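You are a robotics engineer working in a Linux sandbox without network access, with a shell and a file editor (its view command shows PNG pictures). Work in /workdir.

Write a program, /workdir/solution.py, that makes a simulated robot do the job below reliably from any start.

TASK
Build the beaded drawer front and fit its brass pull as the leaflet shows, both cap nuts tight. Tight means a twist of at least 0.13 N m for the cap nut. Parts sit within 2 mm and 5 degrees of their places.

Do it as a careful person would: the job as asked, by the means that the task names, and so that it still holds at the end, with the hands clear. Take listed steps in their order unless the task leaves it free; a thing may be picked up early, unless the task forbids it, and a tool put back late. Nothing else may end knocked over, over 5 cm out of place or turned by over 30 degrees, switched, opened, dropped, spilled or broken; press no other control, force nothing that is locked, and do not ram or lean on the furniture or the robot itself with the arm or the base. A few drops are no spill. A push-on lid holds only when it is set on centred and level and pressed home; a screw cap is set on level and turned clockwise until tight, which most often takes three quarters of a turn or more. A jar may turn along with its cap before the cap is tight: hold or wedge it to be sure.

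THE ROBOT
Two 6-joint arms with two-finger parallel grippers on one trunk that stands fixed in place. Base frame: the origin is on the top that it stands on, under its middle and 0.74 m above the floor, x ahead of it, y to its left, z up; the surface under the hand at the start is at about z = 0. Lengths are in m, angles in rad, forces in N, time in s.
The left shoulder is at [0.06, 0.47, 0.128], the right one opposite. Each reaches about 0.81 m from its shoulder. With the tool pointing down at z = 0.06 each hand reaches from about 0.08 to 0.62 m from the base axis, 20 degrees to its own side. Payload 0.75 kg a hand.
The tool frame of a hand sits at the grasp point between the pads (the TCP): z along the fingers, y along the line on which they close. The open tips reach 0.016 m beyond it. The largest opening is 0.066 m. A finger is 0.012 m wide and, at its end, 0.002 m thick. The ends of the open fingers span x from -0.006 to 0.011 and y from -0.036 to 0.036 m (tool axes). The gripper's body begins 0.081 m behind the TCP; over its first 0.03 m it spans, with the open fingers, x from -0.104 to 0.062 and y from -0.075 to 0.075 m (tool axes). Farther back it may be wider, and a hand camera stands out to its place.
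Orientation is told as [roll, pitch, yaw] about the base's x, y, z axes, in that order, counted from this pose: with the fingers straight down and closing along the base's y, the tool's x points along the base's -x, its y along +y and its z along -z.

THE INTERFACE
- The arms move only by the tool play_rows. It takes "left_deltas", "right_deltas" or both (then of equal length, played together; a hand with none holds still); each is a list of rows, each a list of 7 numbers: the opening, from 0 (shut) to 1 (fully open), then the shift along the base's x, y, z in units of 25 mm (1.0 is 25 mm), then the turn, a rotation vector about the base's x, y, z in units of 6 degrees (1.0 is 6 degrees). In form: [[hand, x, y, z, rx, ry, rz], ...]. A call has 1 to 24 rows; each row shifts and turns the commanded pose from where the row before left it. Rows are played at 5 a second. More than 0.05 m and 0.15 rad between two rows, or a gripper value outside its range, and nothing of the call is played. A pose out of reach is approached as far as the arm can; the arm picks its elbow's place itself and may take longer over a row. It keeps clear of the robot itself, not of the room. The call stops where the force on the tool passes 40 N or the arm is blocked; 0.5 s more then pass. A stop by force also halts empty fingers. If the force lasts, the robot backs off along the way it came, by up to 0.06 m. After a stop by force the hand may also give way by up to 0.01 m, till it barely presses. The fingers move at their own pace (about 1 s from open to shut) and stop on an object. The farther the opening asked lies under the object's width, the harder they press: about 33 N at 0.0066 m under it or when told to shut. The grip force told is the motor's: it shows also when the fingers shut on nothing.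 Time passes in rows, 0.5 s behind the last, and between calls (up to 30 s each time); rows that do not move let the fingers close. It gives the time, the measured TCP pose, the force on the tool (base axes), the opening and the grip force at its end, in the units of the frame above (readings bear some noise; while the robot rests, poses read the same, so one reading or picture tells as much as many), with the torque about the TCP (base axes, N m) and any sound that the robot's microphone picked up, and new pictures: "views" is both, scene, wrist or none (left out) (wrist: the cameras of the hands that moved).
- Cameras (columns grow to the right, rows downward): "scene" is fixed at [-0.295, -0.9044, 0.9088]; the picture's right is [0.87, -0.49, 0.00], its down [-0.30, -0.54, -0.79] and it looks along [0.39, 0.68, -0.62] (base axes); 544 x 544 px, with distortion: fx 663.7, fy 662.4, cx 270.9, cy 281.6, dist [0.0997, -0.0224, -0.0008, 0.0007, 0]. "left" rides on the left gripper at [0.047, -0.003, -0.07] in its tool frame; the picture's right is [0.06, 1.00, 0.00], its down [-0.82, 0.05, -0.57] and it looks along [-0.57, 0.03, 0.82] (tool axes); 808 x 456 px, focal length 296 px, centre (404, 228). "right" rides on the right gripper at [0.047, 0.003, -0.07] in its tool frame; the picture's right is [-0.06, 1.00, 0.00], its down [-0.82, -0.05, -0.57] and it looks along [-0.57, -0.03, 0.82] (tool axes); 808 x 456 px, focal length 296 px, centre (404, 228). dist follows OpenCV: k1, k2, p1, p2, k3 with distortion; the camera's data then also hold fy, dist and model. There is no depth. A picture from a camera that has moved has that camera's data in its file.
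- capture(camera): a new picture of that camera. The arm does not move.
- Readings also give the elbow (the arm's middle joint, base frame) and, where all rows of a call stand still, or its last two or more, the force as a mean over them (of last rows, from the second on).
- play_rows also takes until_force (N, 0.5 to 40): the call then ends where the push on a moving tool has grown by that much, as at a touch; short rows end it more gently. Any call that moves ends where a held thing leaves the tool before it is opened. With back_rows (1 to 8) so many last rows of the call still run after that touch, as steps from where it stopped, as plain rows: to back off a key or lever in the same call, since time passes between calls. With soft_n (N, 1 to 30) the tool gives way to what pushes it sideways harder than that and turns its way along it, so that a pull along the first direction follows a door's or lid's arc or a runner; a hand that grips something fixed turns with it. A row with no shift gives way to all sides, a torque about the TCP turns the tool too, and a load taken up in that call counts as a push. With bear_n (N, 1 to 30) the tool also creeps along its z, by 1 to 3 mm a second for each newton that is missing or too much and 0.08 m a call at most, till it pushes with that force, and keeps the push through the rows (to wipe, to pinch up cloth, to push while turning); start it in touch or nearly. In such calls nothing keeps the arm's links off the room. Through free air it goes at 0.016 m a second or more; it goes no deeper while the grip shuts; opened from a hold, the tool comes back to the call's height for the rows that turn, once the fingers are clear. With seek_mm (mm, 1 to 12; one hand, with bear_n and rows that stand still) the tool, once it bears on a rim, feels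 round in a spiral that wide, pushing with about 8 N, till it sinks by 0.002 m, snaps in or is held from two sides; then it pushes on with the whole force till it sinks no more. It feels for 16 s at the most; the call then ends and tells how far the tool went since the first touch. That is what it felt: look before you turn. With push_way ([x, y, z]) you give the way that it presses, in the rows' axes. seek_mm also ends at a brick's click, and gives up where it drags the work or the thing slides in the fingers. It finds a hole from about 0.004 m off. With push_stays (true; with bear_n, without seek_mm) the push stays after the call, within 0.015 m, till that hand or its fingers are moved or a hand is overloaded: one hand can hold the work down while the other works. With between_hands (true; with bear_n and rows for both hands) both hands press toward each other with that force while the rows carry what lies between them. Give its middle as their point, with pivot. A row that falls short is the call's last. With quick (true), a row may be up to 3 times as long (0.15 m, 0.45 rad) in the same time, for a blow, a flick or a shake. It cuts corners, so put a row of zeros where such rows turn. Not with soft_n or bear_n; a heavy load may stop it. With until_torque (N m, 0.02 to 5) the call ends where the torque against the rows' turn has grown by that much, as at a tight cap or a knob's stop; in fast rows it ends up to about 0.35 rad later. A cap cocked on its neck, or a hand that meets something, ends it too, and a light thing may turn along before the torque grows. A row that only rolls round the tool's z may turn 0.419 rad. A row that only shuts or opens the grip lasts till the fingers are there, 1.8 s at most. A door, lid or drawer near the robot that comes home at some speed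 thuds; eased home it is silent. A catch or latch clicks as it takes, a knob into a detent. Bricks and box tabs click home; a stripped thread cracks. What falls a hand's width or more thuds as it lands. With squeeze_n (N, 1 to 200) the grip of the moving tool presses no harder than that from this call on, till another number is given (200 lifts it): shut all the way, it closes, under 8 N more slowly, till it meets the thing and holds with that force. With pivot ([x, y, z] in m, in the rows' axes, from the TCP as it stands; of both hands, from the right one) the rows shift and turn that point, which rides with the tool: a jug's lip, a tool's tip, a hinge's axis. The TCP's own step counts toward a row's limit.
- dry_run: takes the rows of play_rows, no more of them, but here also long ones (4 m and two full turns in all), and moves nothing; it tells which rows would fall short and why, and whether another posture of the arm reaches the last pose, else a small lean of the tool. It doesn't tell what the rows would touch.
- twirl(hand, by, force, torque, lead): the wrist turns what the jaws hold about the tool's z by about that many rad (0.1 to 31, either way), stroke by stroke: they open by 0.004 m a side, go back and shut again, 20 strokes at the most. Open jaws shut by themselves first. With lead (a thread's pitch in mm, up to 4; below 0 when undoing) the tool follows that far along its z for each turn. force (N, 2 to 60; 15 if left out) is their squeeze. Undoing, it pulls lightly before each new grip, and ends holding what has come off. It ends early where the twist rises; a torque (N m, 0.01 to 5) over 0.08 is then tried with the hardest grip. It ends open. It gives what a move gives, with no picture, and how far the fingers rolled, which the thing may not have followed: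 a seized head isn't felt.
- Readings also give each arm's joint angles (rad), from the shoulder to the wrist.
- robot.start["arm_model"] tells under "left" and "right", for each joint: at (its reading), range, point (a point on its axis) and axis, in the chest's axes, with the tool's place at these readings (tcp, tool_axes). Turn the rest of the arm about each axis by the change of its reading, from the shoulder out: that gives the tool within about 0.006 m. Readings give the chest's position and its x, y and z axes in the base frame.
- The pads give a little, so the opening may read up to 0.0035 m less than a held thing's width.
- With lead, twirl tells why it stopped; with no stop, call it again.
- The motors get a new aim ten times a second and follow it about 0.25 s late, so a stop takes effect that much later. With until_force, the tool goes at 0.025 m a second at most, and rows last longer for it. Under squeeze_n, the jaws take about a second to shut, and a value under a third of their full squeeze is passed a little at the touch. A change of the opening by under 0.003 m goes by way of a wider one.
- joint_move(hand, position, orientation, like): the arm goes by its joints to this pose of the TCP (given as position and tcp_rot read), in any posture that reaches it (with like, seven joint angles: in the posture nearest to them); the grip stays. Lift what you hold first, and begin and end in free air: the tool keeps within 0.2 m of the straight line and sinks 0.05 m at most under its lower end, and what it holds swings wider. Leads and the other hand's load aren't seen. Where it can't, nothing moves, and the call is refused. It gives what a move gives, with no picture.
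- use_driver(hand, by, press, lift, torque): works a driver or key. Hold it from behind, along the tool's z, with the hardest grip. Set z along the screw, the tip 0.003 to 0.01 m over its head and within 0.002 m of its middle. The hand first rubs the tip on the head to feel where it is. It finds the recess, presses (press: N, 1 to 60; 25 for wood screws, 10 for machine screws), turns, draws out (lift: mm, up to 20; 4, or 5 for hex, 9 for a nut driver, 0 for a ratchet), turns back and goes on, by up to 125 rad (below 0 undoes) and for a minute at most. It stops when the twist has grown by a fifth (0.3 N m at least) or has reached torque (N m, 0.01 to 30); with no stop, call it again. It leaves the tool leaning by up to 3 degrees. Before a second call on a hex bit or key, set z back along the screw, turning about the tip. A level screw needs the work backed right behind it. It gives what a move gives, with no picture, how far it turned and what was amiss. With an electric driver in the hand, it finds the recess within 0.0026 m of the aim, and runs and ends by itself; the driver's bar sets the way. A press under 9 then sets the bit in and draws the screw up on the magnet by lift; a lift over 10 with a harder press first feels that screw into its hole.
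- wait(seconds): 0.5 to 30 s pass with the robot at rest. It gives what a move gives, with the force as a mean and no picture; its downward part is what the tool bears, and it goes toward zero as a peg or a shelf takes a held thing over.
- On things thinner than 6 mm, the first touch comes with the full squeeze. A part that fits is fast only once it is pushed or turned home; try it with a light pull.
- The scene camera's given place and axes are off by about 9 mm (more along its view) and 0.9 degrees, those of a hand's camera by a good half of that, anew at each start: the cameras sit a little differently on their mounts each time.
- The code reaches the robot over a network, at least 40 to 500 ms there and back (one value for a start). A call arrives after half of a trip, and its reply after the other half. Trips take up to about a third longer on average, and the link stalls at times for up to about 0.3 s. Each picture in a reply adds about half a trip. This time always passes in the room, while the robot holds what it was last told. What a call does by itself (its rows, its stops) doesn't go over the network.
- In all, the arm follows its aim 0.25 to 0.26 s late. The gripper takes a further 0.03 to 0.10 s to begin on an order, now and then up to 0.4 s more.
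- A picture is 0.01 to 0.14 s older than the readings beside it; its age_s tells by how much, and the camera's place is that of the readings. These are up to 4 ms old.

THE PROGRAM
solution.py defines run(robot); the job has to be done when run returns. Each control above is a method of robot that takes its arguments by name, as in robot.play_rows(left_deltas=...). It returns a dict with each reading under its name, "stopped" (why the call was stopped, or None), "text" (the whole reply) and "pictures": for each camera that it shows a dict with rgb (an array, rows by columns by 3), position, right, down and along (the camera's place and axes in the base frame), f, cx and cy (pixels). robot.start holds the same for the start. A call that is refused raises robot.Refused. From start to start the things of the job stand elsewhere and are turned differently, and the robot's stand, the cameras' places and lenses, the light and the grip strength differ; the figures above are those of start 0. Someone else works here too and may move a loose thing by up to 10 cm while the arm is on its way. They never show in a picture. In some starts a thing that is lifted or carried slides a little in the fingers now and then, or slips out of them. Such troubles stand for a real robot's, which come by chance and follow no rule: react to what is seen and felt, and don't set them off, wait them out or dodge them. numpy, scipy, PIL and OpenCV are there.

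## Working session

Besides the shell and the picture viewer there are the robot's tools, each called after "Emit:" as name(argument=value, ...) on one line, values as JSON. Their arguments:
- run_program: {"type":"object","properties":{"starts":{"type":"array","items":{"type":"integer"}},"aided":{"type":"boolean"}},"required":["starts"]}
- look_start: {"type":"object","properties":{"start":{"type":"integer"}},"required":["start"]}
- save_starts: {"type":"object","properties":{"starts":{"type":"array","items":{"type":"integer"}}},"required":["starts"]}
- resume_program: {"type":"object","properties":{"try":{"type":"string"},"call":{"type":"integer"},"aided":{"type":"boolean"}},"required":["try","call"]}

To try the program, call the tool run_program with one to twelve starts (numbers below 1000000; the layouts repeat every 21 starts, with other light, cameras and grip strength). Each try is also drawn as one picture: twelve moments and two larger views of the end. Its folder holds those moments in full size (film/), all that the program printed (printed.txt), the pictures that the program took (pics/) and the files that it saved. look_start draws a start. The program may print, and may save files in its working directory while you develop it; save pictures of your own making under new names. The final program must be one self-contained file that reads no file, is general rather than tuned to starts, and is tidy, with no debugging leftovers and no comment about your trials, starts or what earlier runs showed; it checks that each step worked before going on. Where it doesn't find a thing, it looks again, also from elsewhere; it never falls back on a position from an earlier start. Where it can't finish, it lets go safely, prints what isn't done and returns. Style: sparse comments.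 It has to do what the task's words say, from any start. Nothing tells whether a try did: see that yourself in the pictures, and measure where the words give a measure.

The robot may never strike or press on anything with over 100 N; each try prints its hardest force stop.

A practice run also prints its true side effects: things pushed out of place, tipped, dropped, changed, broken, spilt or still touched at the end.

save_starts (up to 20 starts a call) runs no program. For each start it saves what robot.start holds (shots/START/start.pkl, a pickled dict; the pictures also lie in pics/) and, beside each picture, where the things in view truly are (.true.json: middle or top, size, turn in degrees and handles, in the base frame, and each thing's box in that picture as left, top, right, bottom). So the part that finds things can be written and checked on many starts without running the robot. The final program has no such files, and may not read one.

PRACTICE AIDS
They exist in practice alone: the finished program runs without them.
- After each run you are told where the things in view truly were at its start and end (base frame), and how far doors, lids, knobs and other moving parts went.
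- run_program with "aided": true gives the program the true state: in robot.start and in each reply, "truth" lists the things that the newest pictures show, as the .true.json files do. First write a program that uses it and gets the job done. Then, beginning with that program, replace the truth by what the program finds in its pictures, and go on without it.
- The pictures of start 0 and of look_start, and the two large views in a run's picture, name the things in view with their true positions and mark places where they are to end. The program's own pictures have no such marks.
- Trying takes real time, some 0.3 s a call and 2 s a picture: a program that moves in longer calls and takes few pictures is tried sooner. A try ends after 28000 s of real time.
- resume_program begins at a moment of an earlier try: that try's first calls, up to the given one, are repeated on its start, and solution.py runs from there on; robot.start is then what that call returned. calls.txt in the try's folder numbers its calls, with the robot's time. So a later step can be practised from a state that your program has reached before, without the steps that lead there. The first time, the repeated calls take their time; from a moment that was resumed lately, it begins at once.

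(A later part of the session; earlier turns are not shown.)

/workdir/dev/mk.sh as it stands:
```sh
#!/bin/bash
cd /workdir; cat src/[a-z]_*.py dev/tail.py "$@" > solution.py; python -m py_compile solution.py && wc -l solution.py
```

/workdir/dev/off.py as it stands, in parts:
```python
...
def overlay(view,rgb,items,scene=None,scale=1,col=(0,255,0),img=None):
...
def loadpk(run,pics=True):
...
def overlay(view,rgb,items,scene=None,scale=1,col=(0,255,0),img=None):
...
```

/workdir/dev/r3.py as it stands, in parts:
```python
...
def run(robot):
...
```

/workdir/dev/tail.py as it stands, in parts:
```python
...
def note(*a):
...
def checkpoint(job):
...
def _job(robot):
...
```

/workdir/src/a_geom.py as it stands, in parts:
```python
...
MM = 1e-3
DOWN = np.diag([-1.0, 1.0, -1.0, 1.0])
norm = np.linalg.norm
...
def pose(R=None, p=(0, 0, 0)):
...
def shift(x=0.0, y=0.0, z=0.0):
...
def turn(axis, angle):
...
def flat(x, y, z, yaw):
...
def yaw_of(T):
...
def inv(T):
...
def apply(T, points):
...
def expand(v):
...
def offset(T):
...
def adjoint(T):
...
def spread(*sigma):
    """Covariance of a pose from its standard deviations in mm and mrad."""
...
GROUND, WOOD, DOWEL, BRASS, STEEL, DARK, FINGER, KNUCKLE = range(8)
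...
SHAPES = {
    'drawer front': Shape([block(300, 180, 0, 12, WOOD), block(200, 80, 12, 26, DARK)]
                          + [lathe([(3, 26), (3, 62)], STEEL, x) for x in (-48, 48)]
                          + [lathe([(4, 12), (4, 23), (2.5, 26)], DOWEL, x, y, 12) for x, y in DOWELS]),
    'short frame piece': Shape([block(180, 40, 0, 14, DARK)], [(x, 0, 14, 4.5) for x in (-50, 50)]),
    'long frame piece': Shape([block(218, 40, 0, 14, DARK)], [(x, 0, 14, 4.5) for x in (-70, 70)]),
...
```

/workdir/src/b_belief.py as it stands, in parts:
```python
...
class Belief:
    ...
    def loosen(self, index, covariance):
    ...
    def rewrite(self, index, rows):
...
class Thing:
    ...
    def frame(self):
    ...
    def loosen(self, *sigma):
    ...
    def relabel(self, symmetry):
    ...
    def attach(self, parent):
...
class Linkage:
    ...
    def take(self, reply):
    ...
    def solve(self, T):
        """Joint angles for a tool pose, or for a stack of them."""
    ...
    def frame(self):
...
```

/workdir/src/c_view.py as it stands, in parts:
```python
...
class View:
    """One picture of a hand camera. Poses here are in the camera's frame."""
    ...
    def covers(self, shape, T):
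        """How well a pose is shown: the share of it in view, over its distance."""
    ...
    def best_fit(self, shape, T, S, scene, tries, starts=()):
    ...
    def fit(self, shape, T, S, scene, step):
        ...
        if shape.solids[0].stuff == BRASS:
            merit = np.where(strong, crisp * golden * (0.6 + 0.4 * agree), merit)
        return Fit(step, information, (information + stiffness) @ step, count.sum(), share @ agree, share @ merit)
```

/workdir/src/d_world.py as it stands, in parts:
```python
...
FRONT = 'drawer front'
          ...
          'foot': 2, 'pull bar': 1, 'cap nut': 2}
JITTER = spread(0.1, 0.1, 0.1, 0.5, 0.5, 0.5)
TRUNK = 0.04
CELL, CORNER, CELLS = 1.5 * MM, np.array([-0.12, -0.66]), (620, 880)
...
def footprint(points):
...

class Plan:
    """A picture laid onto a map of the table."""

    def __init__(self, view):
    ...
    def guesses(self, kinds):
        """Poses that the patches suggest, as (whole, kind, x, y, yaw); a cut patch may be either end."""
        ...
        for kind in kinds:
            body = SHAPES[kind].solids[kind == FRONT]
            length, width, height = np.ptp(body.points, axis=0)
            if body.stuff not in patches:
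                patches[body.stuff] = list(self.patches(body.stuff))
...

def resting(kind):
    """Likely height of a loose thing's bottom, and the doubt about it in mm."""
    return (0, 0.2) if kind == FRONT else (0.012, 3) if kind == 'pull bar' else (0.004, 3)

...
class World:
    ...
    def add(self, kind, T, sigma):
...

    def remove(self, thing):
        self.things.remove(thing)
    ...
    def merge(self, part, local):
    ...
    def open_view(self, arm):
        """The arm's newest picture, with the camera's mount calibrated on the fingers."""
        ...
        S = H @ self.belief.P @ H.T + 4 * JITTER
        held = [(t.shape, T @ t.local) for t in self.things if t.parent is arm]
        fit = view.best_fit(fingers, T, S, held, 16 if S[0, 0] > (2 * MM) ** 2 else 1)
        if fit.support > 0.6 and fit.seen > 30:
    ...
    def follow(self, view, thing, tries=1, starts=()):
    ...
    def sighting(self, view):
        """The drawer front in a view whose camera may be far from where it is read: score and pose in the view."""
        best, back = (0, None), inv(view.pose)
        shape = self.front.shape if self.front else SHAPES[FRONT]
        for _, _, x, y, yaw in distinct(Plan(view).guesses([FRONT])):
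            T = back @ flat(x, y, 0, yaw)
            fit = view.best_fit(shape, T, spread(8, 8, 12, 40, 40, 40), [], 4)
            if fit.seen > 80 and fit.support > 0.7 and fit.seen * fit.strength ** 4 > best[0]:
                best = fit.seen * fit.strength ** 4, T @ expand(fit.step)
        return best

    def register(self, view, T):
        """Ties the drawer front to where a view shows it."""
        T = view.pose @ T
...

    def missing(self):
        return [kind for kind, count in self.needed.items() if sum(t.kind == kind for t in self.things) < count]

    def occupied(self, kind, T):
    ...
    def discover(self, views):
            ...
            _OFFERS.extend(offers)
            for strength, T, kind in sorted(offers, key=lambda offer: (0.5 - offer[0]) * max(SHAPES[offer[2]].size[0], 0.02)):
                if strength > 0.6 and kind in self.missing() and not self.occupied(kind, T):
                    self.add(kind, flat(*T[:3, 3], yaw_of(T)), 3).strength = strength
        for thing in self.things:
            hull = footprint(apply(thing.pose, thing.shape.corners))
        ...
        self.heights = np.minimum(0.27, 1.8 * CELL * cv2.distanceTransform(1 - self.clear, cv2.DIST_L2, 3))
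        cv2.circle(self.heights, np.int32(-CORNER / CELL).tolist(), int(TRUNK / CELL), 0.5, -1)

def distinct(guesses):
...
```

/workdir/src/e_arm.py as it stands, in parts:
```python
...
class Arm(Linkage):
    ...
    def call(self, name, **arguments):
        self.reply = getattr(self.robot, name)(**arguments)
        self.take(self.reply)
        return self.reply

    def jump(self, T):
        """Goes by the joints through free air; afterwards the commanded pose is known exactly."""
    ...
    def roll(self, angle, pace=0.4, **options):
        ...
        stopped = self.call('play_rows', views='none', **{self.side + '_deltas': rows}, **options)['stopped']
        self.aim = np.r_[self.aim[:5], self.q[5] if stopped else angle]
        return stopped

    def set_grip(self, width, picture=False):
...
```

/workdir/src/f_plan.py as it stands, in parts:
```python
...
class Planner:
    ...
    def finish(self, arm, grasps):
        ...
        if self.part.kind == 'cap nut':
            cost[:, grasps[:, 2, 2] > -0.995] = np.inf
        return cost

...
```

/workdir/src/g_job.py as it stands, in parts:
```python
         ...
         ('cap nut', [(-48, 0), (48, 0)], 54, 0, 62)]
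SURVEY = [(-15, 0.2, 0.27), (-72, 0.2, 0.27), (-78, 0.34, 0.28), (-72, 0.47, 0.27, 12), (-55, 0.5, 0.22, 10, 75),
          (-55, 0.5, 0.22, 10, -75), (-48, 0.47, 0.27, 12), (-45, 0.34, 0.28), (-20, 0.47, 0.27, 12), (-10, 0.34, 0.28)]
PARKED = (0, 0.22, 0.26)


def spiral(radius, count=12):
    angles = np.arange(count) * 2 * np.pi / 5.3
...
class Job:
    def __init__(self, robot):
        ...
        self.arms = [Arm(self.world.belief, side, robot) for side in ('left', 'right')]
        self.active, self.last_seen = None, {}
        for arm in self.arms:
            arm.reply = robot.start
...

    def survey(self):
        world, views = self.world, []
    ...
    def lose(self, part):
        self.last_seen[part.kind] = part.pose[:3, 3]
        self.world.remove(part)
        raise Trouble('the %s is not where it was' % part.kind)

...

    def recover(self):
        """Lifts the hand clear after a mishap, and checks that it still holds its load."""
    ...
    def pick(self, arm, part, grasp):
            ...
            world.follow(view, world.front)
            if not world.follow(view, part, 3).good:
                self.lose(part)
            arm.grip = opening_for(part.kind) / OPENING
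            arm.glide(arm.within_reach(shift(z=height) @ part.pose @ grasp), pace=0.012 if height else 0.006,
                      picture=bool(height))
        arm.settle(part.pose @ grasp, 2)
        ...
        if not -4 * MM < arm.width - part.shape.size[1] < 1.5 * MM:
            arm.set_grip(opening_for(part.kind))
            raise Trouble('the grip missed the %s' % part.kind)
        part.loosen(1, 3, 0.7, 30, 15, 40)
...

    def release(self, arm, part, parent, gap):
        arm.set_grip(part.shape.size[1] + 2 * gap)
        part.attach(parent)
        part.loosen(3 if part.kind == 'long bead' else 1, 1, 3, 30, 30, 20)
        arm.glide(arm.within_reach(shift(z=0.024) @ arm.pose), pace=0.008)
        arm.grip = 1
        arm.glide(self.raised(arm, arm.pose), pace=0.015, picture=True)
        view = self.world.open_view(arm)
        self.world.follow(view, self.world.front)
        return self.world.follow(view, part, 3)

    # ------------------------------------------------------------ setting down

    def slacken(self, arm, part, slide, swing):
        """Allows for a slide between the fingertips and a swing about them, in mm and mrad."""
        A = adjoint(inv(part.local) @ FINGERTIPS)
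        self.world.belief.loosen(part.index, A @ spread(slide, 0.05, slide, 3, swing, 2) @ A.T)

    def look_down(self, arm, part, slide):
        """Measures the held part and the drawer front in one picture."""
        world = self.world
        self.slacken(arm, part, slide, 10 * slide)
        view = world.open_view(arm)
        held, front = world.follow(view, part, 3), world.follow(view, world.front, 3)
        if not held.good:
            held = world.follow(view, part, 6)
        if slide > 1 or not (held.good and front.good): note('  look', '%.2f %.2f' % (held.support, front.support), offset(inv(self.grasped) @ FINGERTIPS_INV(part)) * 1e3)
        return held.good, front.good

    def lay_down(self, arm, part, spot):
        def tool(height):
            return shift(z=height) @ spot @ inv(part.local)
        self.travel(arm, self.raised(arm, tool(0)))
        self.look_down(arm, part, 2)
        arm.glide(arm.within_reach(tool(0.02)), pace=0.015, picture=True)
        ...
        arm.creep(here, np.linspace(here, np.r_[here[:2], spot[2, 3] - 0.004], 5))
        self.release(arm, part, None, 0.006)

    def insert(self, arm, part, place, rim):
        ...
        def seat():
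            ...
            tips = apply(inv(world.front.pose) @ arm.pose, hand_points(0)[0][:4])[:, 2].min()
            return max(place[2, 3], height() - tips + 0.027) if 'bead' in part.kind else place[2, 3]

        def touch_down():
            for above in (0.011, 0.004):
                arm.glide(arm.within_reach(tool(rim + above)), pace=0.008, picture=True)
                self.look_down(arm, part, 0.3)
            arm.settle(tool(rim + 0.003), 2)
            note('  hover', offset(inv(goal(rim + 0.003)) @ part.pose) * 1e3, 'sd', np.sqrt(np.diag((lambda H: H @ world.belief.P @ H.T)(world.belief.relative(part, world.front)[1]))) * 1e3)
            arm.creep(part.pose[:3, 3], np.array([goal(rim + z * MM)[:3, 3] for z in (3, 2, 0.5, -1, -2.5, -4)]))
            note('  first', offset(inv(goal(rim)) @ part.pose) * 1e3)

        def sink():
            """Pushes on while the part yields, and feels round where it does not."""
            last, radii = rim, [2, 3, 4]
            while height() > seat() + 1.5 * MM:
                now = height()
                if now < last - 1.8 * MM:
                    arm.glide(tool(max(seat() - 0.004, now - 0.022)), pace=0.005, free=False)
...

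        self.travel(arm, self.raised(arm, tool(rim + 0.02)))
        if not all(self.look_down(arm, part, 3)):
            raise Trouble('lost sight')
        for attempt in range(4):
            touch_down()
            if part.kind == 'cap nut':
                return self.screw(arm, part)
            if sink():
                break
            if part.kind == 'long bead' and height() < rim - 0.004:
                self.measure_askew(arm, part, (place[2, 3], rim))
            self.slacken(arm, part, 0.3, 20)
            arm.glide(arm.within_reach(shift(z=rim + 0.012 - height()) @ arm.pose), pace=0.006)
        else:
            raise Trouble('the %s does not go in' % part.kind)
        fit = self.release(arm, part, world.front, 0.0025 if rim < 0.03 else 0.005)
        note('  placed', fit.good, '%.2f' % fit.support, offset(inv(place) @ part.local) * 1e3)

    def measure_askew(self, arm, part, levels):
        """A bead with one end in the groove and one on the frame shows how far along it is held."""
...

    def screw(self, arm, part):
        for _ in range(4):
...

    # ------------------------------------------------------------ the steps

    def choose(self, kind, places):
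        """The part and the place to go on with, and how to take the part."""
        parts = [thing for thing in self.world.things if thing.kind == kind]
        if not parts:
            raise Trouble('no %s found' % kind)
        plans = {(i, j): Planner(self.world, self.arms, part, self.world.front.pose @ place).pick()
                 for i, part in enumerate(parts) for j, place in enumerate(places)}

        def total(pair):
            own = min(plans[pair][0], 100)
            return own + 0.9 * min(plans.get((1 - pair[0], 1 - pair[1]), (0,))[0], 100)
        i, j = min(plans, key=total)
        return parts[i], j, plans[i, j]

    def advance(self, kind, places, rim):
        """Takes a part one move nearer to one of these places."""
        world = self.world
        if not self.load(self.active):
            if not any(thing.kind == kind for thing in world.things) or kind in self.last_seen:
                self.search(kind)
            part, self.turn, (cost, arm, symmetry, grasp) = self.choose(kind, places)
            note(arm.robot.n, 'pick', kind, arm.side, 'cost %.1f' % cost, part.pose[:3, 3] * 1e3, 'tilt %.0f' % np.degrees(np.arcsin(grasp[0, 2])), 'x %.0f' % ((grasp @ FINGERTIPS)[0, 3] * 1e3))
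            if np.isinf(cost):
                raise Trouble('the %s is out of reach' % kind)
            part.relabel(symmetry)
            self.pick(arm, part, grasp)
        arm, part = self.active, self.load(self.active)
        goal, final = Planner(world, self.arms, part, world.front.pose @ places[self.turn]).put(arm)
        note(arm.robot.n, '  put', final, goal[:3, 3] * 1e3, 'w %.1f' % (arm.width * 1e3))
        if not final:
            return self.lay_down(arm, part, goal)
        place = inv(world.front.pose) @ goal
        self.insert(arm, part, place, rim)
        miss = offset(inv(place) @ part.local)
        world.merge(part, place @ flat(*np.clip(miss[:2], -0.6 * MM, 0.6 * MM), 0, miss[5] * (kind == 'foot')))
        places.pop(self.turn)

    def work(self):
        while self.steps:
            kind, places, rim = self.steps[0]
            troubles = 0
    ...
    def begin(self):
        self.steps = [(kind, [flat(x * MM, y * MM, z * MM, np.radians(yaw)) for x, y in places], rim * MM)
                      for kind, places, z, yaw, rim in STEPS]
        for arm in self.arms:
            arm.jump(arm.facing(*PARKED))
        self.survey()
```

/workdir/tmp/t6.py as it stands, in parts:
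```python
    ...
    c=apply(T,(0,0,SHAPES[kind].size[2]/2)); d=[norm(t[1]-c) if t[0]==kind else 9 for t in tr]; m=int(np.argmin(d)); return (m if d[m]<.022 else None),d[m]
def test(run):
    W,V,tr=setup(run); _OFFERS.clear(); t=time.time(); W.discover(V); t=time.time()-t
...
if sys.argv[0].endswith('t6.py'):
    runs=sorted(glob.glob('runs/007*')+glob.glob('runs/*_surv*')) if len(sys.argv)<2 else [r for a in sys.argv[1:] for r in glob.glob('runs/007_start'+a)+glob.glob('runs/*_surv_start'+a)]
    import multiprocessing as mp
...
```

View /workdir/tmp/a.png

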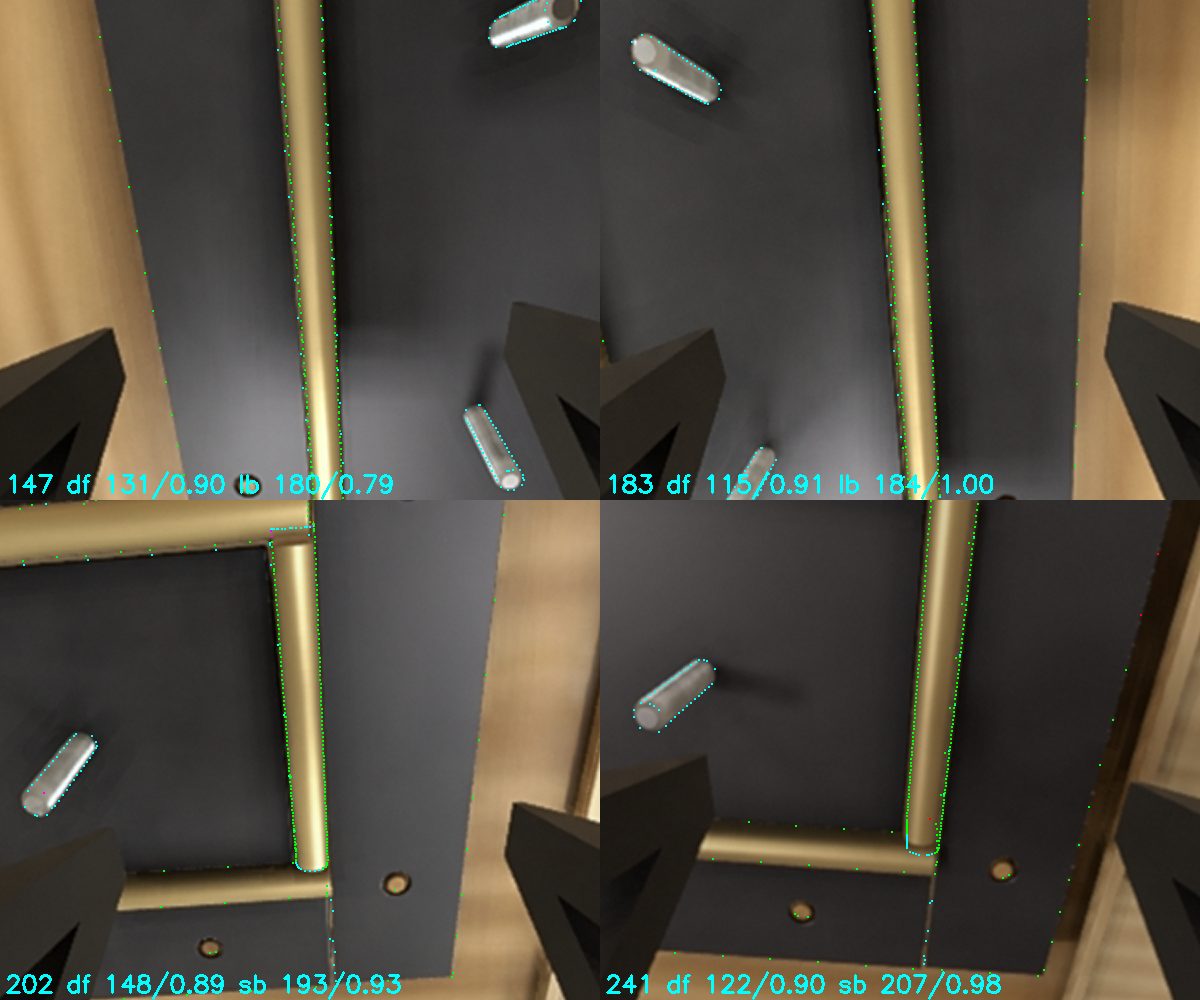

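```bash
cd /workdir; export OMP_NUM_THREADS=1; cat > tmp/t8.py <<'E'
exec(open('/workdir/tmp/t6.py').read())
def rate2(W,views,kind,x,y,yaw):
    rec=[]; bf=View.best_fit
    def g(s,*a,**k):
        f=bf(s,*a,**k); rec.append(f); return f
    View.best_fit=g; s,T=W.rate(views,kind,x,y,yaw); View.best_fit=bf
    rec=[f for f in rec if f.seen>10]
    return (s,np.average([f.support for f in rec],weights=[f.seen for f in rec]),len(rec)) if rec else (0,0,0)
def job(run):
    W,V,tr=setup(run); G=[]
    for v in V: G+=Plan(v).guesses(['foot','cap nut'])
    G=distinct(G); o=[]
    for k,c,yaw in tr:
        if k in('foot','cap nut'):
            r={}
            for kk in('foot','cap nut'):
                r[kk]=max([rate2(W,V,*g[1:]) for g in G if g[1]==kk and np.hypot(g[2]-c[0],g[3]-c[1])<.025]+[(0,0,0)],key=lambda a:a[0]*a[1])
            rv='foot' if k!='foot' else 'cap nut'
            o.append('%s %.2f/%.2f/%d v %.2f/%.2f'%(AB[k],*r[k],*r[rv][:2]))
    print(run.split('start')[1],' | '.join(o),flush=True)
import multiprocessing as mp
with mp.Pool(2) as p: p.map(job,sorted(glob.glob('runs/007*')),1)
E
time python tmp/t8.py
```

```text
1 nut 0.83/0.92/1 v 0.82/0.80 | nut 0.88/0.86/1 v 0.81/0.76 | ft 0.76/0.78/4 v 0.65/0.57 | ft 0.64/0.69/4 v 0.54/0.51
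12 nut 0.93/0.95/3 v 0.71/0.66 | nut 0.82/0.89/4 v 0.66/0.67 | ft 0.73/0.81/4 v 0.58/0.64 | ft 0.90/0.95/4 v 0.82/0.82
14 nut 0.77/0.78/4 v 0.76/0.75 | nut 0.76/0.77/4 v 0.73/0.74 | ft 0.85/0.88/4 v 0.86/0.85 | ft 0.86/0.92/4 v 0.46/0.62
15 nut 0.93/0.97/4 v 0.77/0.74 | nut 0.93/0.97/4 v 0.80/0.77 | ft 0.77/0.95/4 v 0.67/0.63 | ft 0.88/0.96/4 v 0.82/0.80
17 nut 0.95/0.96/4 v 0.75/0.74 | nut 0.92/0.95/4 v 0.77/0.77 | ft 0.86/0.92/3 v 0.82/0.85 | ft 0.83/0.89/4 v 0.76/0.74
18 nut 0.89/0.95/4 v 0.67/0.64 | nut 0.83/0.93/4 v 0.69/0.72 | ft 0.84/0.95/4 v 0.81/0.84 | ft 0.91/0.97/4 v 0.82/0.87
19 nut 0.90/0.90/1 v 0.81/0.85 | nut 0.90/0.93/2 v 0.77/0.76 | ft 0.95/0.95/2 v 0.84/0.69 | ft 0.93/0.98/4 v 0.77/0.76
20 nut 0.82/0.76/1 v 0.78/0.78 | nut 0.93/0.98/2 v 0.77/0.82 | ft 0.88/0.95/1 v 0.72/0.90 | ft 0.84/0.91/4 v 0.81/0.76
4 nut 0.91/0.94/1 v 0.81/0.84 | nut 0.93/0.96/2 v 0.72/0.72 | ft 0.93/0.97/4 v 0.87/0.80 | ft 0.88/0.96/4 v 0.82/0.85
8 nut 0.94/0.98/2 v 0.81/0.80 | nut 0.93/0.93/3 v 0.75/0.73 | ft 0.90/0.93/4 v 0.76/0.69 | ft 0.86/0.92/4 v 0.77/0.72
real	0m11.064s
user	0m17.078s
sys	0m1.806s
```

```bash
cd /workdir; export OMP_NUM_THREADS=1; python - <<'E'
s=open('src/c_view.py').read()
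s=s.replace('''            merit = np.where(strong, crisp * golden * (0.6 + 0.4 * agree), merit)
''','''            snug = 0.6 + 0.4 * agree if shape.swell > 1 else 0.3 + 0.7 * found * np.exp(-((miss - J @ change) / 1.0) ** 2)
            merit = np.where(strong, crisp * golden * snug, merit)
''')
open('src/c_view.py','w').write(s)
E
sed -i "s/o.append(.*/o.append('%s %.2f v %.2f'%(AB[k],r[k][0],r[rv][0]))/; s/key=lambda a:a\[0\]\*a\[1\]/key=lambda a:a[0]/" tmp/t8.py; python tmp/t8.py
```

```text
1 nut 0.70 v 0.63 | nut 0.70 v 0.63 | ft 0.68 v 0.49 | ft 0.57 v 0.42
12 nut 0.84 v 0.54 | nut 0.73 v 0.53 | ft 0.66 v 0.48 | ft 0.84 v 0.65
14 nut 0.66 v 0.60 | nut 0.65 v 0.59 | ft 0.79 v 0.68 | ft 0.76 v 0.37
15 nut 0.78 v 0.59 | nut 0.80 v 0.58 | ft 0.70 v 0.54 | ft 0.78 v 0.67
17 nut 0.85 v 0.58 | nut 0.81 v 0.62 | ft 0.80 v 0.67 | ft 0.75 v 0.60
18 nut 0.78 v 0.49 | nut 0.74 v 0.54 | ft 0.78 v 0.63 | ft 0.84 v 0.67
19 nut 0.71 v 0.63 | nut 0.77 v 0.60 | ft 0.87 v 0.61 | ft 0.85 v 0.59
20 nut 0.70 v 0.63 | nut 0.83 v 0.62 | ft 0.84 v 0.57 | ft 0.80 v 0.67
4 nut 0.80 v 0.64 | nut 0.82 v 0.61 | ft 0.86 v 0.71 | ft 0.80 v 0.67
8 nut 0.81 v 0.62 | nut 0.83 v 0.57 | ft 0.76 v 0.60 | ft 0.75 v 0.59
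```

```bash
cd /workdir; export OMP_NUM_THREADS=1; python - <<'E'
s=open('src/d_world.py').read()
s=s.replace('''            body = SHAPES[kind].solids[kind == FRONT]
            length, width, height = np.ptp(body.points, axis=0)
''','''            body, (length, width, height) = SHAPES[kind].solids[0], SHAPES[kind].size
''')
s=s.replace('''

def resting(kind):''','''
    def best_match(self, shape):
        """Where the map is most like a shape's dark top with wood all round it: score, x, y and yaw."""
        cell, matches = 4 * CELL, []
        image = np.float32(self.wood) - (self.shown & ~self.wood & ~self.glare)
        image = cv2.resize(image, None, fx=0.25, fy=0.25, interpolation=cv2.INTER_AREA)
        for yaw in np.radians(np.arange(0, 180, 4)):
            dark = np.zeros((280, 280), np.uint8)
            for solid in shape.solids:
                if solid.stuff == DARK:
                    points = apply(flat(*CORNER + 140 * CELL, 0, yaw), solid.points)
                    cv2.fillConvexPoly(dark, footprint(points), 1)
            near = cv2.dilate(dark, np.ones((27, 27))) - dark
            pattern = np.float32(near / near.sum() - dark / dark.sum())
            pattern = 16 * cv2.resize(pattern, None, fx=0.25, fy=0.25, interpolation=cv2.INTER_AREA)
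            _, score, _, at = cv2.minMaxLoc(cv2.filter2D(image, -1, pattern, borderType=cv2.BORDER_CONSTANT))
            matches.append((score, *(CORNER + cell * np.array(at)), yaw))
        return max(matches)


def resting(kind):''')
a=s.index("        best, back = (0, None)"); b=s.index("    def register(")
s=s[:a]+'''        shape = self.front.shape if self.front else SHAPES[FRONT]
        likeness, x, y, yaw = Plan(view).best_match(shape)
        if likeness > 0.7:
            T = inv(view.pose) @ flat(x, y, 0, yaw)
            fit = view.best_fit(shape, T, spread(8, 8, 12, 40, 40, 40), [], 6)
            if fit.seen > 80 and fit.support > 0.7:
                return fit.seen * fit.strength ** 4, T @ expand(fit.step)
        return 0, None

'''+s[b:]
open('src/d_world.py','w').write(s)
E
cat > tmp/t9.py <<'E'
exec(open('/workdir/tmp/t6.py').read())
def job(run):
    L=loadpk(run,False); E=[e for e in L[1:] if e['out'].get('pictures')][:20]
    for e in [L[0]]+E:
        for p in e['out']['pictures'].values(): p['rgb']=cv2.imdecode(p['png'],1)
    F,C=pickle.load(open(run+'/cal.pk','rb'))
    W=World(); r=R(); r.start=L[0]['out']; arms={h:Arm(W.belief,h,r) for h in('left','right')}; o=''
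    t=time.time()
    for h,a in arms.items():
        a.reply=r.start; W.open_view(a)
        for e in E:
            if h in e['out']['pictures']:
                a.take(e['out']);a.reply=e['out']; v=W.open_view(a); s,T=W.sighting(v)
                o+=' .' if not s else ' %.0f'%s if norm((v.pose@T-F)[:2,3])<.06 else ' X%.0f'%s
        o+=' |'
    print(run.split('start')[1],o,'%.0fs'%(time.time()-t),flush=True)
import multiprocessing as mp
with mp.Pool(2) as p: p.map(job,sorted(glob.glob('runs/007*')),1)
E
time python tmp/t9.py
```

```text
1  . . . 156 115 179 143 . . . | . . . 185 172 . 116 . . . | 6s
12  108 . 169 152 194 219 219 144 . 144 | 172 . . 116 167 . 199 . . . | 6s
14  157 . 100 . 135 233 . 153 . . | 128 . . 134 . . 192 . . . | 6s
15  104 . 180 . 188 243 . 158 . . | . . . . . . 192 . . . | 7s
17  95 . 122 . 139 . . 150 . . | . . . 131 . . 171 180 . . | 6s
18  118 . 171 . . 158 . 138 . 123 | . . . . . . 150 . . . | 6s
19  . . . 93 142 . 136 . . . | . . 130 195 173 225 178 . . 164 | 7s
20  . . . 188 83 217 124 . . . | . . . 155 153 176 141 . . . | 6s
8  . . . 72 174 171 122 . . 70 | X111 . . 107 165 222 180 . . . | 6s
4  90 . . 100 131 165 153 . . . | . . 149 132 193 181 . 93 . . | 7s
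real	0m33.818s
user	1m3.714s
sys	0m1.014s
```

```bash
cd /workdir; export OMP_NUM_THREADS=1; cat > tmp/t9.py <<'E'
exec(open('/workdir/tmp/t6.py').read())
def job(run):
    L=loadpk(run,False); E=[e for e in L[1:] if e['out'].get('pictures')][:20]
    for e in [L[0]]+E:
        for p in e['out']['pictures'].values(): p['rgb']=cv2.imdecode(p['png'],1)
    F,C=pickle.load(open(run+'/cal.pk','rb'))
    W=World(); r=R(); r.start=L[0]['out']; arms={h:Arm(W.belief,h,r) for h in('left','right')}; o=''; ims=[]
    for h,a in arms.items():
        a.reply=r.start; W.open_view(a)
        for e in E:
            if h in e['out']['pictures']:
                a.take(e['out']);a.reply=e['out']; v=W.open_view(a); s,T=W.sighting(v)
                l,x,y,yaw=Plan(v).best_match(SHAPES[FRONT]); ok=np.hypot(x-F[0,3],y-F[1,3])<.06
                im=e['out']['pictures'][h]['rgb'][...,::-1].copy(); overlay(v,None,[(SHAPES[FRONT],T if s else inv(v.pose)@flat(x,y,0,yaw))],[],1,img=im)
                cv2.putText(im,'%.2f %.0f'%(l,s),(10,440),0,2,(255,255,0),4); ims.append(im)
    mont(ims,5,'tmp/a.png',.38)
job('runs/007_start'+sys.argv[1])
E
python tmp/t9.py 15
```

```text
(no output)
```

View /workdir/tmp/a.png

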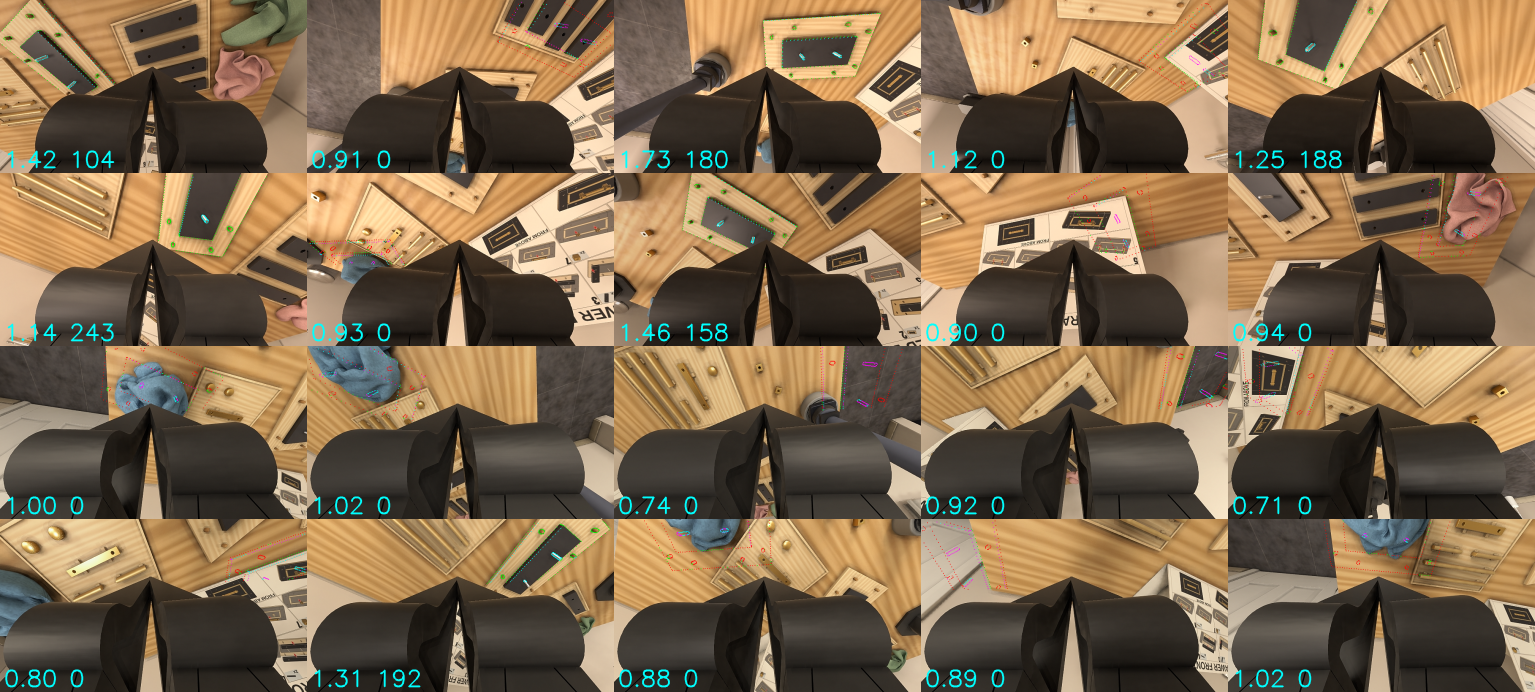

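```bash
cd /workdir; export OMP_NUM_THREADS=1; python - <<'E'
s=open('src/d_world.py').read()
s=s.replace('''    def best_match(self, shape):''','''    def best_match(self, shape, region):''')
s=s.replace('''        cell, matches = 4 * CELL, []
''','''        matches, region = [], np.ascontiguousarray(region[::4, ::4])
''')
s=s.replace('''            _, score, _, at = cv2.minMaxLoc(cv2.filter2D(image, -1, pattern, borderType=cv2.BORDER_CONSTANT))
            matches.append((score, *(CORNER + cell * np.array(at)), yaw))''','''            _, score, _, at = cv2.minMaxLoc(cv2.filter2D(image, -1, pattern, borderType=cv2.BORDER_CONSTANT), region)
            matches.append((score, *(CORNER + 4 * CELL * np.array(at)), yaw))''')
s=s.replace('''        shape = self.front.shape if self.front else SHAPES[FRONT]
        likeness, x, y, yaw = Plan(view).best_match(shape)
        if likeness > 0.7:
''','''        shape, region = SHAPES[FRONT], np.ones(CELLS[::-1], np.uint8)
        if self.front:
            shape, region = self.front.shape, disc(self.front.pose[:2, 3], 0.16)
        likeness, x, y, yaw = Plan(view).best_match(shape, region)
        if likeness > 0.9:
''')
s=s.replace('''            fit = view.best_fit(shape, T, spread(8, 8, 12, 40, 40, 40), [], 6)''','''            fit = view.best_fit(shape, T, spread(8, 8, 12, 40, 40, 40), view.held, 6)''')
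s=s.replace('''

class Plan:''','''

def disc(centre, radius):
    middle = np.int32((centre - CORNER) / CELL).tolist()
    return cv2.circle(np.zeros(CELLS[::-1], np.uint8), middle, int(radius / CELL), 1, -1)


class Plan:''')
s=s.replace('''        cv2.circle(self.heights, np.int32(-CORNER / CELL).tolist(), int(TRUNK / CELL), 0.5, -1)''','''        self.heights[disc(np.zeros(2), TRUNK) > 0] = 0.5''')
s=s.replace('''        held = [(t.shape, T @ t.local) for t in self.things if t.parent is arm]
        fit = view.best_fit(fingers, T, S, held,''','''        view.held = [(t.shape, T @ t.local) for t in self.things if t.parent is arm]
        fit = view.best_fit(fingers, T, S, view.held,''')
s=s.replace('''    def remove(self, thing):''','''    def tie(self, thing, view):
        """A thing that was placed on the table by a view shares that view's error along the table."""
        view.arm.take(view.reply)
        shared = adjoint(inv(thing.pose)) @ view.arm.camera.frame()[1] * np.array([1, 1, 0, 0, 0, 1])[:, None]
        self.belief.rewrite(thing.index, np.eye(len(self.belief.P))[thing.index] + shared)
        view.arm.take(view.arm.reply)

    def remove(self, thing):''')
s=s.replace('''            for strength, T, kind in sorted(offers, key=lambda offer: (0.5 - offer[0]) * max(SHAPES[offer[2]].size[0], 0.02)):
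                if strength > 0.6 and kind in self.missing() and not self.occupied(kind, T):
                    self.add(kind, flat(*T[:3, 3], yaw_of(T)), 3).strength = strength
''','''            for strength, T, kind in sorted(offers, key=lambda o: (0.45 - o[0]) * max(SHAPES[o[2]].size[0], 0.025)):
                if strength > (0.6 if 'bead' in kind else 0.52) and kind in self.missing() and not self.occupied(kind, T):
                    thing = self.add(kind, flat(*T[:3, 3], yaw_of(T)), 3)
                    thing.strength = strength
                    self.tie(thing, max(views, key=lambda view: view.covers(thing.shape, inv(view.pose) @ T)))
''')
open('src/d_world.py','w').write(s)
E
cat >> tmp/t6.py <<'E'
E
sed -i 's/^def test(run):/World.tie=lambda *a:None\ndef test(run):/' tmp/t6.py; time python tmp/t6.py
```

```text
1 14s n324 err22 low ft0.57 ft0.68 nut0.70 | false SB0.77(411,-341) SF0.74(477,298) | WRONG LF(410,277)0.90 LF(480,282)0.86 SF(94,234)0.94 | MISS LF(391,263)0.00 LF(461,266)0.00 SF(73,225)0.00
12 18s n387 err9 low bar0.62 ft0.66 nut0.73 | false SB0.66(429,-153) SB0.51(501,316)  
14 14s n301 err15 low bar0.56 nut0.65 nut0.66 | false SF0.80(426,378) SB0.69(417,-154)  
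15 19s n399 err6 low ft0.70 ft0.78 nut0.78 | false SB0.82(462,-114) SB0.81(464,-99)  
17 14s n307 err9 low bar0.67 ft0.75 ft0.80 | false SB0.82(421,-131) SF0.63(416,430)  
18 13s n284 err18 low bar0.69 nut0.74 SB0.77 | false SB0.78(418,-225) SB0.76(461,-89)  
19 15s n297 err18 low SF0.71 nut0.71 nut0.77 | false SF0.66(462,288) SB0.62(361,107)  
20 14s n261 err7 low nut0.70 bar0.75 ft0.80 | false SF0.63(469,277) ft0.55(330,-305)  
4 17s n321 err9 low bar0.79 ft0.80 nut0.80 | false SB0.83(443,-241) SB0.77(404,-263)  
8 14s n268 err8 low bar0.73 ft0.75 ft0.76 | false SB0.80(461,-187) SB0.70(352,213)  
real	1m20.271s
user	2m28.885s
sys	0m1.157s
```

```bash
cd /workdir; export OMP_NUM_THREADS=1; python - <<'E'
s=open('src/e_arm.py').read()
s=s.replace('''        self.reply = getattr(self.robot, name)(**arguments)
''','''        try:
            self.reply = getattr(self.robot, name)(**arguments)
        except self.robot.Refused as refusal:
            raise Trouble(str(refusal)) from None
''')
s=s.replace('''        self.aim = np.r_[self.aim[:5], self.q[5] if stopped else angle]
        return stopped
''','''        self.aim = self.lead(self.q, 0) if stopped else np.r_[self.aim[:5], angle]
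        return stopped

    @property
    def twist(self):
        return self.reply[self.side + '_ft_torque'][2]
''')
open('src/e_arm.py','w').write(s)

s=open('src/f_plan.py').read()
s=s.replace('''            cost[:, grasps[:, 2, 2] > -0.995] = np.inf
''','''            # a nut is turned about the tool's axis, and its first stroke has to be a long one
            cost[:, grasps[:, 2, 2] > -0.995] = np.inf
            cost += 2 * np.maximum(0, arm.solve(tools)[..., 5] + 1.5)
''')
open('src/f_plan.py','w').write(s)

s=open('src/g_job.py').read()
s=s.replace('''PARKED = (0, 0.22, 0.26)
''','''PARKED = (0, 0.22, 0.26)
STROKE = 2.7
TIGHT = 0.13
''')
a=s.index("    def survey(self):"); b=s.index("    def recover(self):")
s=s[:a]+'''    def look(self, arm, tool):
        arm.grip = 0
        self.travel(arm, tool)
        return self.world.open_view(arm)

    def look_around(self, point, arm=None):
        arm = arm or min(self.arms, key=lambda arm: norm(arm.shoulder - point) - 0.1 * (arm is self.active))
        self.use(arm)
        x, y = (point - arm.shoulder)[:2]
        azimuth, radius = np.degrees(np.arctan2(y, x)) * np.sign(arm.shoulder[1]), np.hypot(x, y)
        for aside, back, roll in ((0, 0.1, 0), (6, 0.02, 60), (-6, 0.02, -60)):
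            reach = max(0.2, radius - back)
            yield self.look(arm, arm.facing(azimuth + aside, min(reach, 0.5), 0.22, 200 * max(0, reach - 0.5), roll))

    def survey(self):
        world, views = self.world, []
        swerve = np.array([4, 0.02, -0.02, 0, 25]) * np.sin(2 * self.surveys)
        self.surveys += 1
        for arm in self.arms:
            self.use(arm)
            own = [self.look(arm, arm.within_reach(arm.facing(*outlook + swerve))) for outlook in SURVEY]
            if not world.calibrate(own) and world.front:
                own += self.look_around(world.front.pose[:3, 3], arm)
                world.calibrate(own)
            views += own
        if not world.front:
            raise Trouble('the drawer front is not found')
        world.discover(views)

    def find_front(self):
        """Looks for the drawer front afresh, for it may have been moved."""
        world = self.world
        for view in self.look_around(world.front.pose[:3, 3], self.active):
            score, T = world.sighting(view)
            if score:
                world.front.loosen(50, 50, 0, 0, 0, 300)
                if world.register(view, T):
                    return note('  front', world.front.pose[:3, 3] * 1e3)
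        raise Trouble('the drawer front is not found')

    def lose(self, part):
        self.last_seen[part.kind] = part.pose[:3, 3]
        self.world.remove(part)

    def search(self, kind):
        world = self.world
        if kind in self.last_seen:
            views = []
            for view in self.look_around(self.last_seen.pop(kind)):
                world.follow(view, world.front)
                views.append(view)
            world.discover(views)
        if not world.loose(kind):
            for thing in world.loose(RIVALS.get(kind)):
                world.remove(thing)
            self.survey()
        for t in world.loose(kind): note('  found', t.kind, t.pose[:3, 3] * 1e3, '%.2f' % t.strength)

'''+s[b:]
s=s.replace('''            self.last_seen[part.kind] = part.pose[:3, 3]
            self.world.remove(part)
        arm.glide(arm.within_reach(shift(z=0.02)''','''            self.lose(part)
        if not self.load(arm):
            arm.set_grip(max(arm.width + 0.005, arm.grip * OPENING))
        arm.glide(arm.within_reach(shift(z=0.02)''')
s=s.replace('''            if not world.follow(view, part, 3).good:
                self.lose(part)
''','''            if not world.follow(view, part, 3).good:
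                self.lose(part)
                raise Trouble('the %s is not where it was' % part.kind)
''')
s=s.replace('''            arm.set_grip(opening_for(part.kind))
            raise Trouble('the grip missed the %s' % part.kind)''','''            arm.set_grip(max(opening_for(part.kind), arm.width + 0.006))
            self.lose(part)
            raise Trouble('the grip missed the %s' % part.kind)''')
a=s.index("    def release(self"); b=s.index("    # ------------------------------------------------------------ setting down")
s=s[:a]+'''    def release(self, arm, part, parent, gap):
        arm.set_grip(part.shape.size[1] + 2 * gap)
        part.attach(parent)
        part.loosen(3 if part.kind == 'long bead' else 1, 1, 3, 30, 30, 20)
        arm.glide(arm.within_reach(shift(z=0.024) @ arm.pose), pace=0.008)
        arm.grip = 1
        arm.glide(self.raised(arm, arm.pose), pace=0.015, picture=True)
        return self.behold(arm, part)

    def behold(self, arm, part):
        view = self.world.open_view(arm)
        self.world.follow(view, self.world.front)
        return self.world.follow(view, part, 3).good

    def seated(self, arm, part, place, seen):
        """Whether a part that was let go lies at its place; in doubt it is looked at from both sides."""
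        above = arm.pose
        for side in (1, -1, 0):
            miss = inv(place) @ part.local
            if part.kind == 'cap nut':
                miss = miss @ turn(2, -yaw_of(miss))
            _, aside, high = abs(apply(miss, part.shape.corners) - part.shape.corners).max(0)
            note('  placed', seen, offset(miss) * 1e3, '%.1f %.1f' % (aside * 1e3, high * 1e3))
            if seen and aside < 3 * MM and high < 3.5 * MM and abs(yaw_of(miss)) < np.radians(3.5):
                return True
            if side:
                way = self.world.front.pose[:3, :3] @ place[:3, 1]
                way *= side * np.sign(way @ (arm.shoulder - above[:3, 3]))
                part.loosen(1, 0.3, 3, 10, 30, 10)
                arm.glide(arm.within_reach(shift(*0.055 * way) @ above), picture=True)
                seen = self.behold(arm, part)
        return False

'''+s[b:]
s=s.replace('''        self.release(arm, part, None, 0.006)
''','''        if not self.release(arm, part, None, 0.006):
            self.lose(part)
''')
s=s.replace('''            return max(place[2, 3], height() - tips + 0.027) if 'bead' in part.kind else place[2, 3]
''','''            return max(place[2, 3], height() - tips + 0.027) if 'bead' in part.kind else place[2, 3]

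        def threaded():
            """Gives a nut its first turn, which has to draw it down the stud."""
            if height() > rim - 0.5 * MM:
                arm.creep(part.pose[:3, 3], goal(rim - 0.005)[:3, 3] + spiral(2 * MM))
            start = arm.q[5]
            arm.roll(STROKE)
            arm.play([arm.aim], True)
            self.look_down(arm, part, 0.3)
            note('  turned', offset(inv(goal(rim)) @ part.pose)[:3] * 1e3)
            if height() < rim - 1.2 * MM:
                return True
            arm.glide(arm.within_reach(shift(z=0.012) @ arm.pose), pace=0.004)
            arm.roll(start)
            return False
''')
a=s.index("        self.travel(arm, self.raised(arm, tool(rim + 0.02)))"); b=s.index("    def measure_askew(")
s=s[:a]+'''        self.travel(arm, self.raised(arm, tool(rim + 0.02)))
        held, front = self.look_down(arm, part, 3)
        if not front:
            self.find_front()
        if not (held and front):
            raise Trouble('the %s and its place are not both in sight' % part.kind)
        for _ in range(4):
            touch_down()
            if threaded() if part.kind == 'cap nut' else sink():
                return
            if part.kind == 'long bead' and height() < rim - 0.004:
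                self.measure_askew(arm, part, (place[2, 3], rim))
            self.slacken(arm, part, 0.3, 20)
            arm.glide(arm.within_reach(shift(z=rim + 0.012 - height()) @ arm.pose), pace=0.006)
        raise Trouble('the %s does not go in' % part.kind)

'''+s[b:]
a=s.index("    def screw("); b=s.index("    # ------------------------------------------------------------ the steps")
s=s[:a]+'''    def regrip(self, arm, nut, place):
        """Lets go of a nut, winds the wrist back and grips again just over the bar."""
        arm.grip = (nut.shape.size[1] + 0.011) / OPENING
        arm.play([arm.aim])
        arm.roll(-STROKE)
        goal = self.world.front.pose @ shift(*place[:3, 3]) @ shift(z=FINGERTIPS[2, 3] + 0.0045) @ DOWN
        arm.settle(goal @ turn(2, yaw_of(inv(goal) @ arm.pose)), 4, 2)
        arm.grip = 0
        arm.play([arm.aim])
        if abs(arm.width - nut.shape.size[1]) > 4 * MM:
            raise Trouble('the grip missed the cap nut')

    def tighten(self, arm, nut, place):
        """Runs a nut down stroke by stroke, then twists it slowly and measures the twist."""
        free, stopped, best = [arm.twist], False, 0
        for stroke in range(14):
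            self.regrip(arm, nut, place)
            if stopped:
                twists = []
                while len(twists) < 10 and best < 1.5 * TIGHT:
                    arm.roll(arm.aim[5] + 0.045, 0.02)
                    twists.append(arm.twist - np.median(free))
                    best = max(best, min(twists[-2:])) if len(twists) > 1 else best
                note('  twist', stroke, np.array(twists) * 100, 'free', np.array(free) * 100, 'w %.1f' % (arm.width * 1e3))
                if best > 1.2 * TIGHT:
                    break
                if best > 0.5 * TIGHT:
                    continue
            stopped = arm.roll(STROKE, until_torque=0.08)
            if not stopped:
                free.append(arm.twist)
        arm.grip = (nut.shape.size[1] + 0.011) / OPENING
        arm.play([arm.aim])
        return best

'''+s[b:]
a=s.index("    def choose(")
s=s[:a]+'''    def choose(self, kind, places):
        """The part and the place to go on with, and how to take the part."""
        parts = self.world.loose(kind)
        if not parts:
            raise Trouble('no %s is found' % kind)
        plans = {(i, j): Planner(self.world, self.arms, part, self.world.front.pose @ place).pick()
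                 for i, part in enumerate(parts) for j, place in enumerate(places)}

        def total(pair):
            rest = [plan[0] for (i, j), plan in plans.items() if i != pair[0] and j != pair[1]]
            return min(plans[pair][0], 100) + 0.9 * min(*rest, 100, 100)
        i, j = min(plans, key=total)
        return parts[i], j, plans[i, j]

    def fetch(self, kind, places):
        if kind in self.last_seen or not self.world.loose(kind):
            self.search(kind)
        part, self.slot, (cost, arm, symmetry, grasp) = self.choose(kind, places)
        note(arm.robot.n, 'pick', kind, arm.side, 'cost %.1f' % cost, part.pose[:3, 3] * 1e3, 'tilt %.0f' % np.degrees(np.arcsin(grasp[0, 2])), 'x %.0f' % ((grasp @ FINGERTIPS)[0, 3] * 1e3))
        if np.isinf(cost):
            self.lose(part)
            raise Trouble('the %s is out of reach' % kind)
        part.relabel(symmetry)
        self.pick(arm, part, grasp)

    def advance(self, kind, places, rim):
        """Takes a part one move nearer to one of these places."""
        world = self.world
        if not self.load(self.active):
            self.fetch(kind, places)
        arm, part = self.active, self.load(self.active)
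        goal, final = Planner(world, self.arms, part, world.front.pose @ places[self.slot]).put(arm)
        note(arm.robot.n, '  put', final, goal[:3, 3] * 1e3, 'w %.1f' % (arm.width * 1e3))
        if not final:
            return self.lay_down(arm, part, goal)
        place = inv(world.front.pose) @ goal
        self.insert(arm, part, place, rim)
        if kind == 'cap nut':
            return self.fasten(arm, part, places.pop(self.slot))
        if not self.seated(arm, part, place, self.release(arm, part, world.front, 0.0025 if rim < 0.03 else 0.005)):
            part.attach(None)
            raise Trouble('the %s does not sit right' % kind)
        miss = offset(inv(place) @ part.local)
        world.merge(part, place @ flat(*np.clip(miss[:2], -0.6 * MM, 0.6 * MM), 0, miss[5] * (kind == 'foot')))
        places.pop(self.slot)

    def fasten(self, arm, nut, place):
        nut.attach(self.world.front)
        twist = self.tighten(arm, nut, place)
        nut.local = place
        seen = self.release(arm, nut, self.world.front, 0.0055)
        arm.jump(arm.pose)
        if not self.seated(arm, nut, place, seen) or twist < TIGHT:
            self.faults.append('a cap nut is not tight')
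        self.world.merge(nut, place)

    def work(self):
        troubles = 0
        while self.steps and troubles < 6:
            kind, places, rim = self.steps[0]
            count = len(places)
            checkpoint(self)
            try:
                if not self.world.front:
                    self.survey()
                self.advance(kind, places, rim)
            except Trouble as trouble:
                note(self.active.robot.n, 'TROUBLE', trouble)
                troubles += 1
                self.recover()
            if len(places) < count:
                troubles = 0
            if not places:
                self.steps.pop(0)

    def begin(self):
        for arm in self.arms:
            arm.jump(arm.facing(*PARKED))
        self.survey()

    def finish(self):
        """Sets down what is still held and takes the hand clear."""
        arm = self.active
        self.travel(arm, arm.facing(*PARKED), picture=False)
        for kind, places, _ in self.steps:
            self.faults.append('%d %s not fitted' % (len(places), kind))
        print('Not done: %s.' % '; '.join(self.faults) if self.faults else 'Done.')
'''
s=s.replace('''        self.active, self.last_seen = None, {}
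''','''        self.steps = [(kind, [flat(x * MM, y * MM, z * MM, np.radians(yaw)) for x, y in places], rim * MM)
                      for kind, places, z, yaw, rim in STEPS]
        self.active, self.slot, self.surveys = None, 0, 0
        self.last_seen, self.faults = {}, []
''')
a=s.index("SURVEY = ["); b=s.index("PARKED =")
s=s[:a]+'''SURVEY = np.array([(-15, 0.2, 0.27, 0, 0), (-72, 0.2, 0.27, 0, 0), (-78, 0.34, 0.28, 0, 0), (-72, 0.47, 0.27, 12, 0),
                   (-55, 0.5, 0.22, 10, 75), (-55, 0.5, 0.22, 10, -75), (-48, 0.47, 0.27, 12, 0),
                   (-45, 0.34, 0.28, 0, 0), (-20, 0.47, 0.27, 12, 0), (-10, 0.34, 0.28, 0, 0)])
'''+s[b:]
open('src/g_job.py','w').write(s)

s=open('src/d_world.py').read()
s=s.replace('''JITTER =''','''RIVALS = {'foot': 'cap nut', 'cap nut': 'foot'}
JITTER =''',1)
s=s.replace('''    def missing(self):
        return [kind for kind, count in self.needed.items() if sum(t.kind == kind for t in self.things) < count]
''','''    def loose(self, kind):
        return [thing for thing in self.things if thing.kind == kind]

    def missing(self):
        return [kind for kind, count in self.needed.items() if len(self.loose(kind)) < count]
''')
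open('src/d_world.py','w').write(s)
E
cat > dev/r1.py <<'E'
def run(robot):
    try:
        job=_job(robot); job.work(); job.finish()
    except Exception as e:
        note(_tb.format_exc()); print('FAIL',repr(e)[:100])
E
dev/mk.sh dev/r1.py
```

```text
1697 solution.py
```

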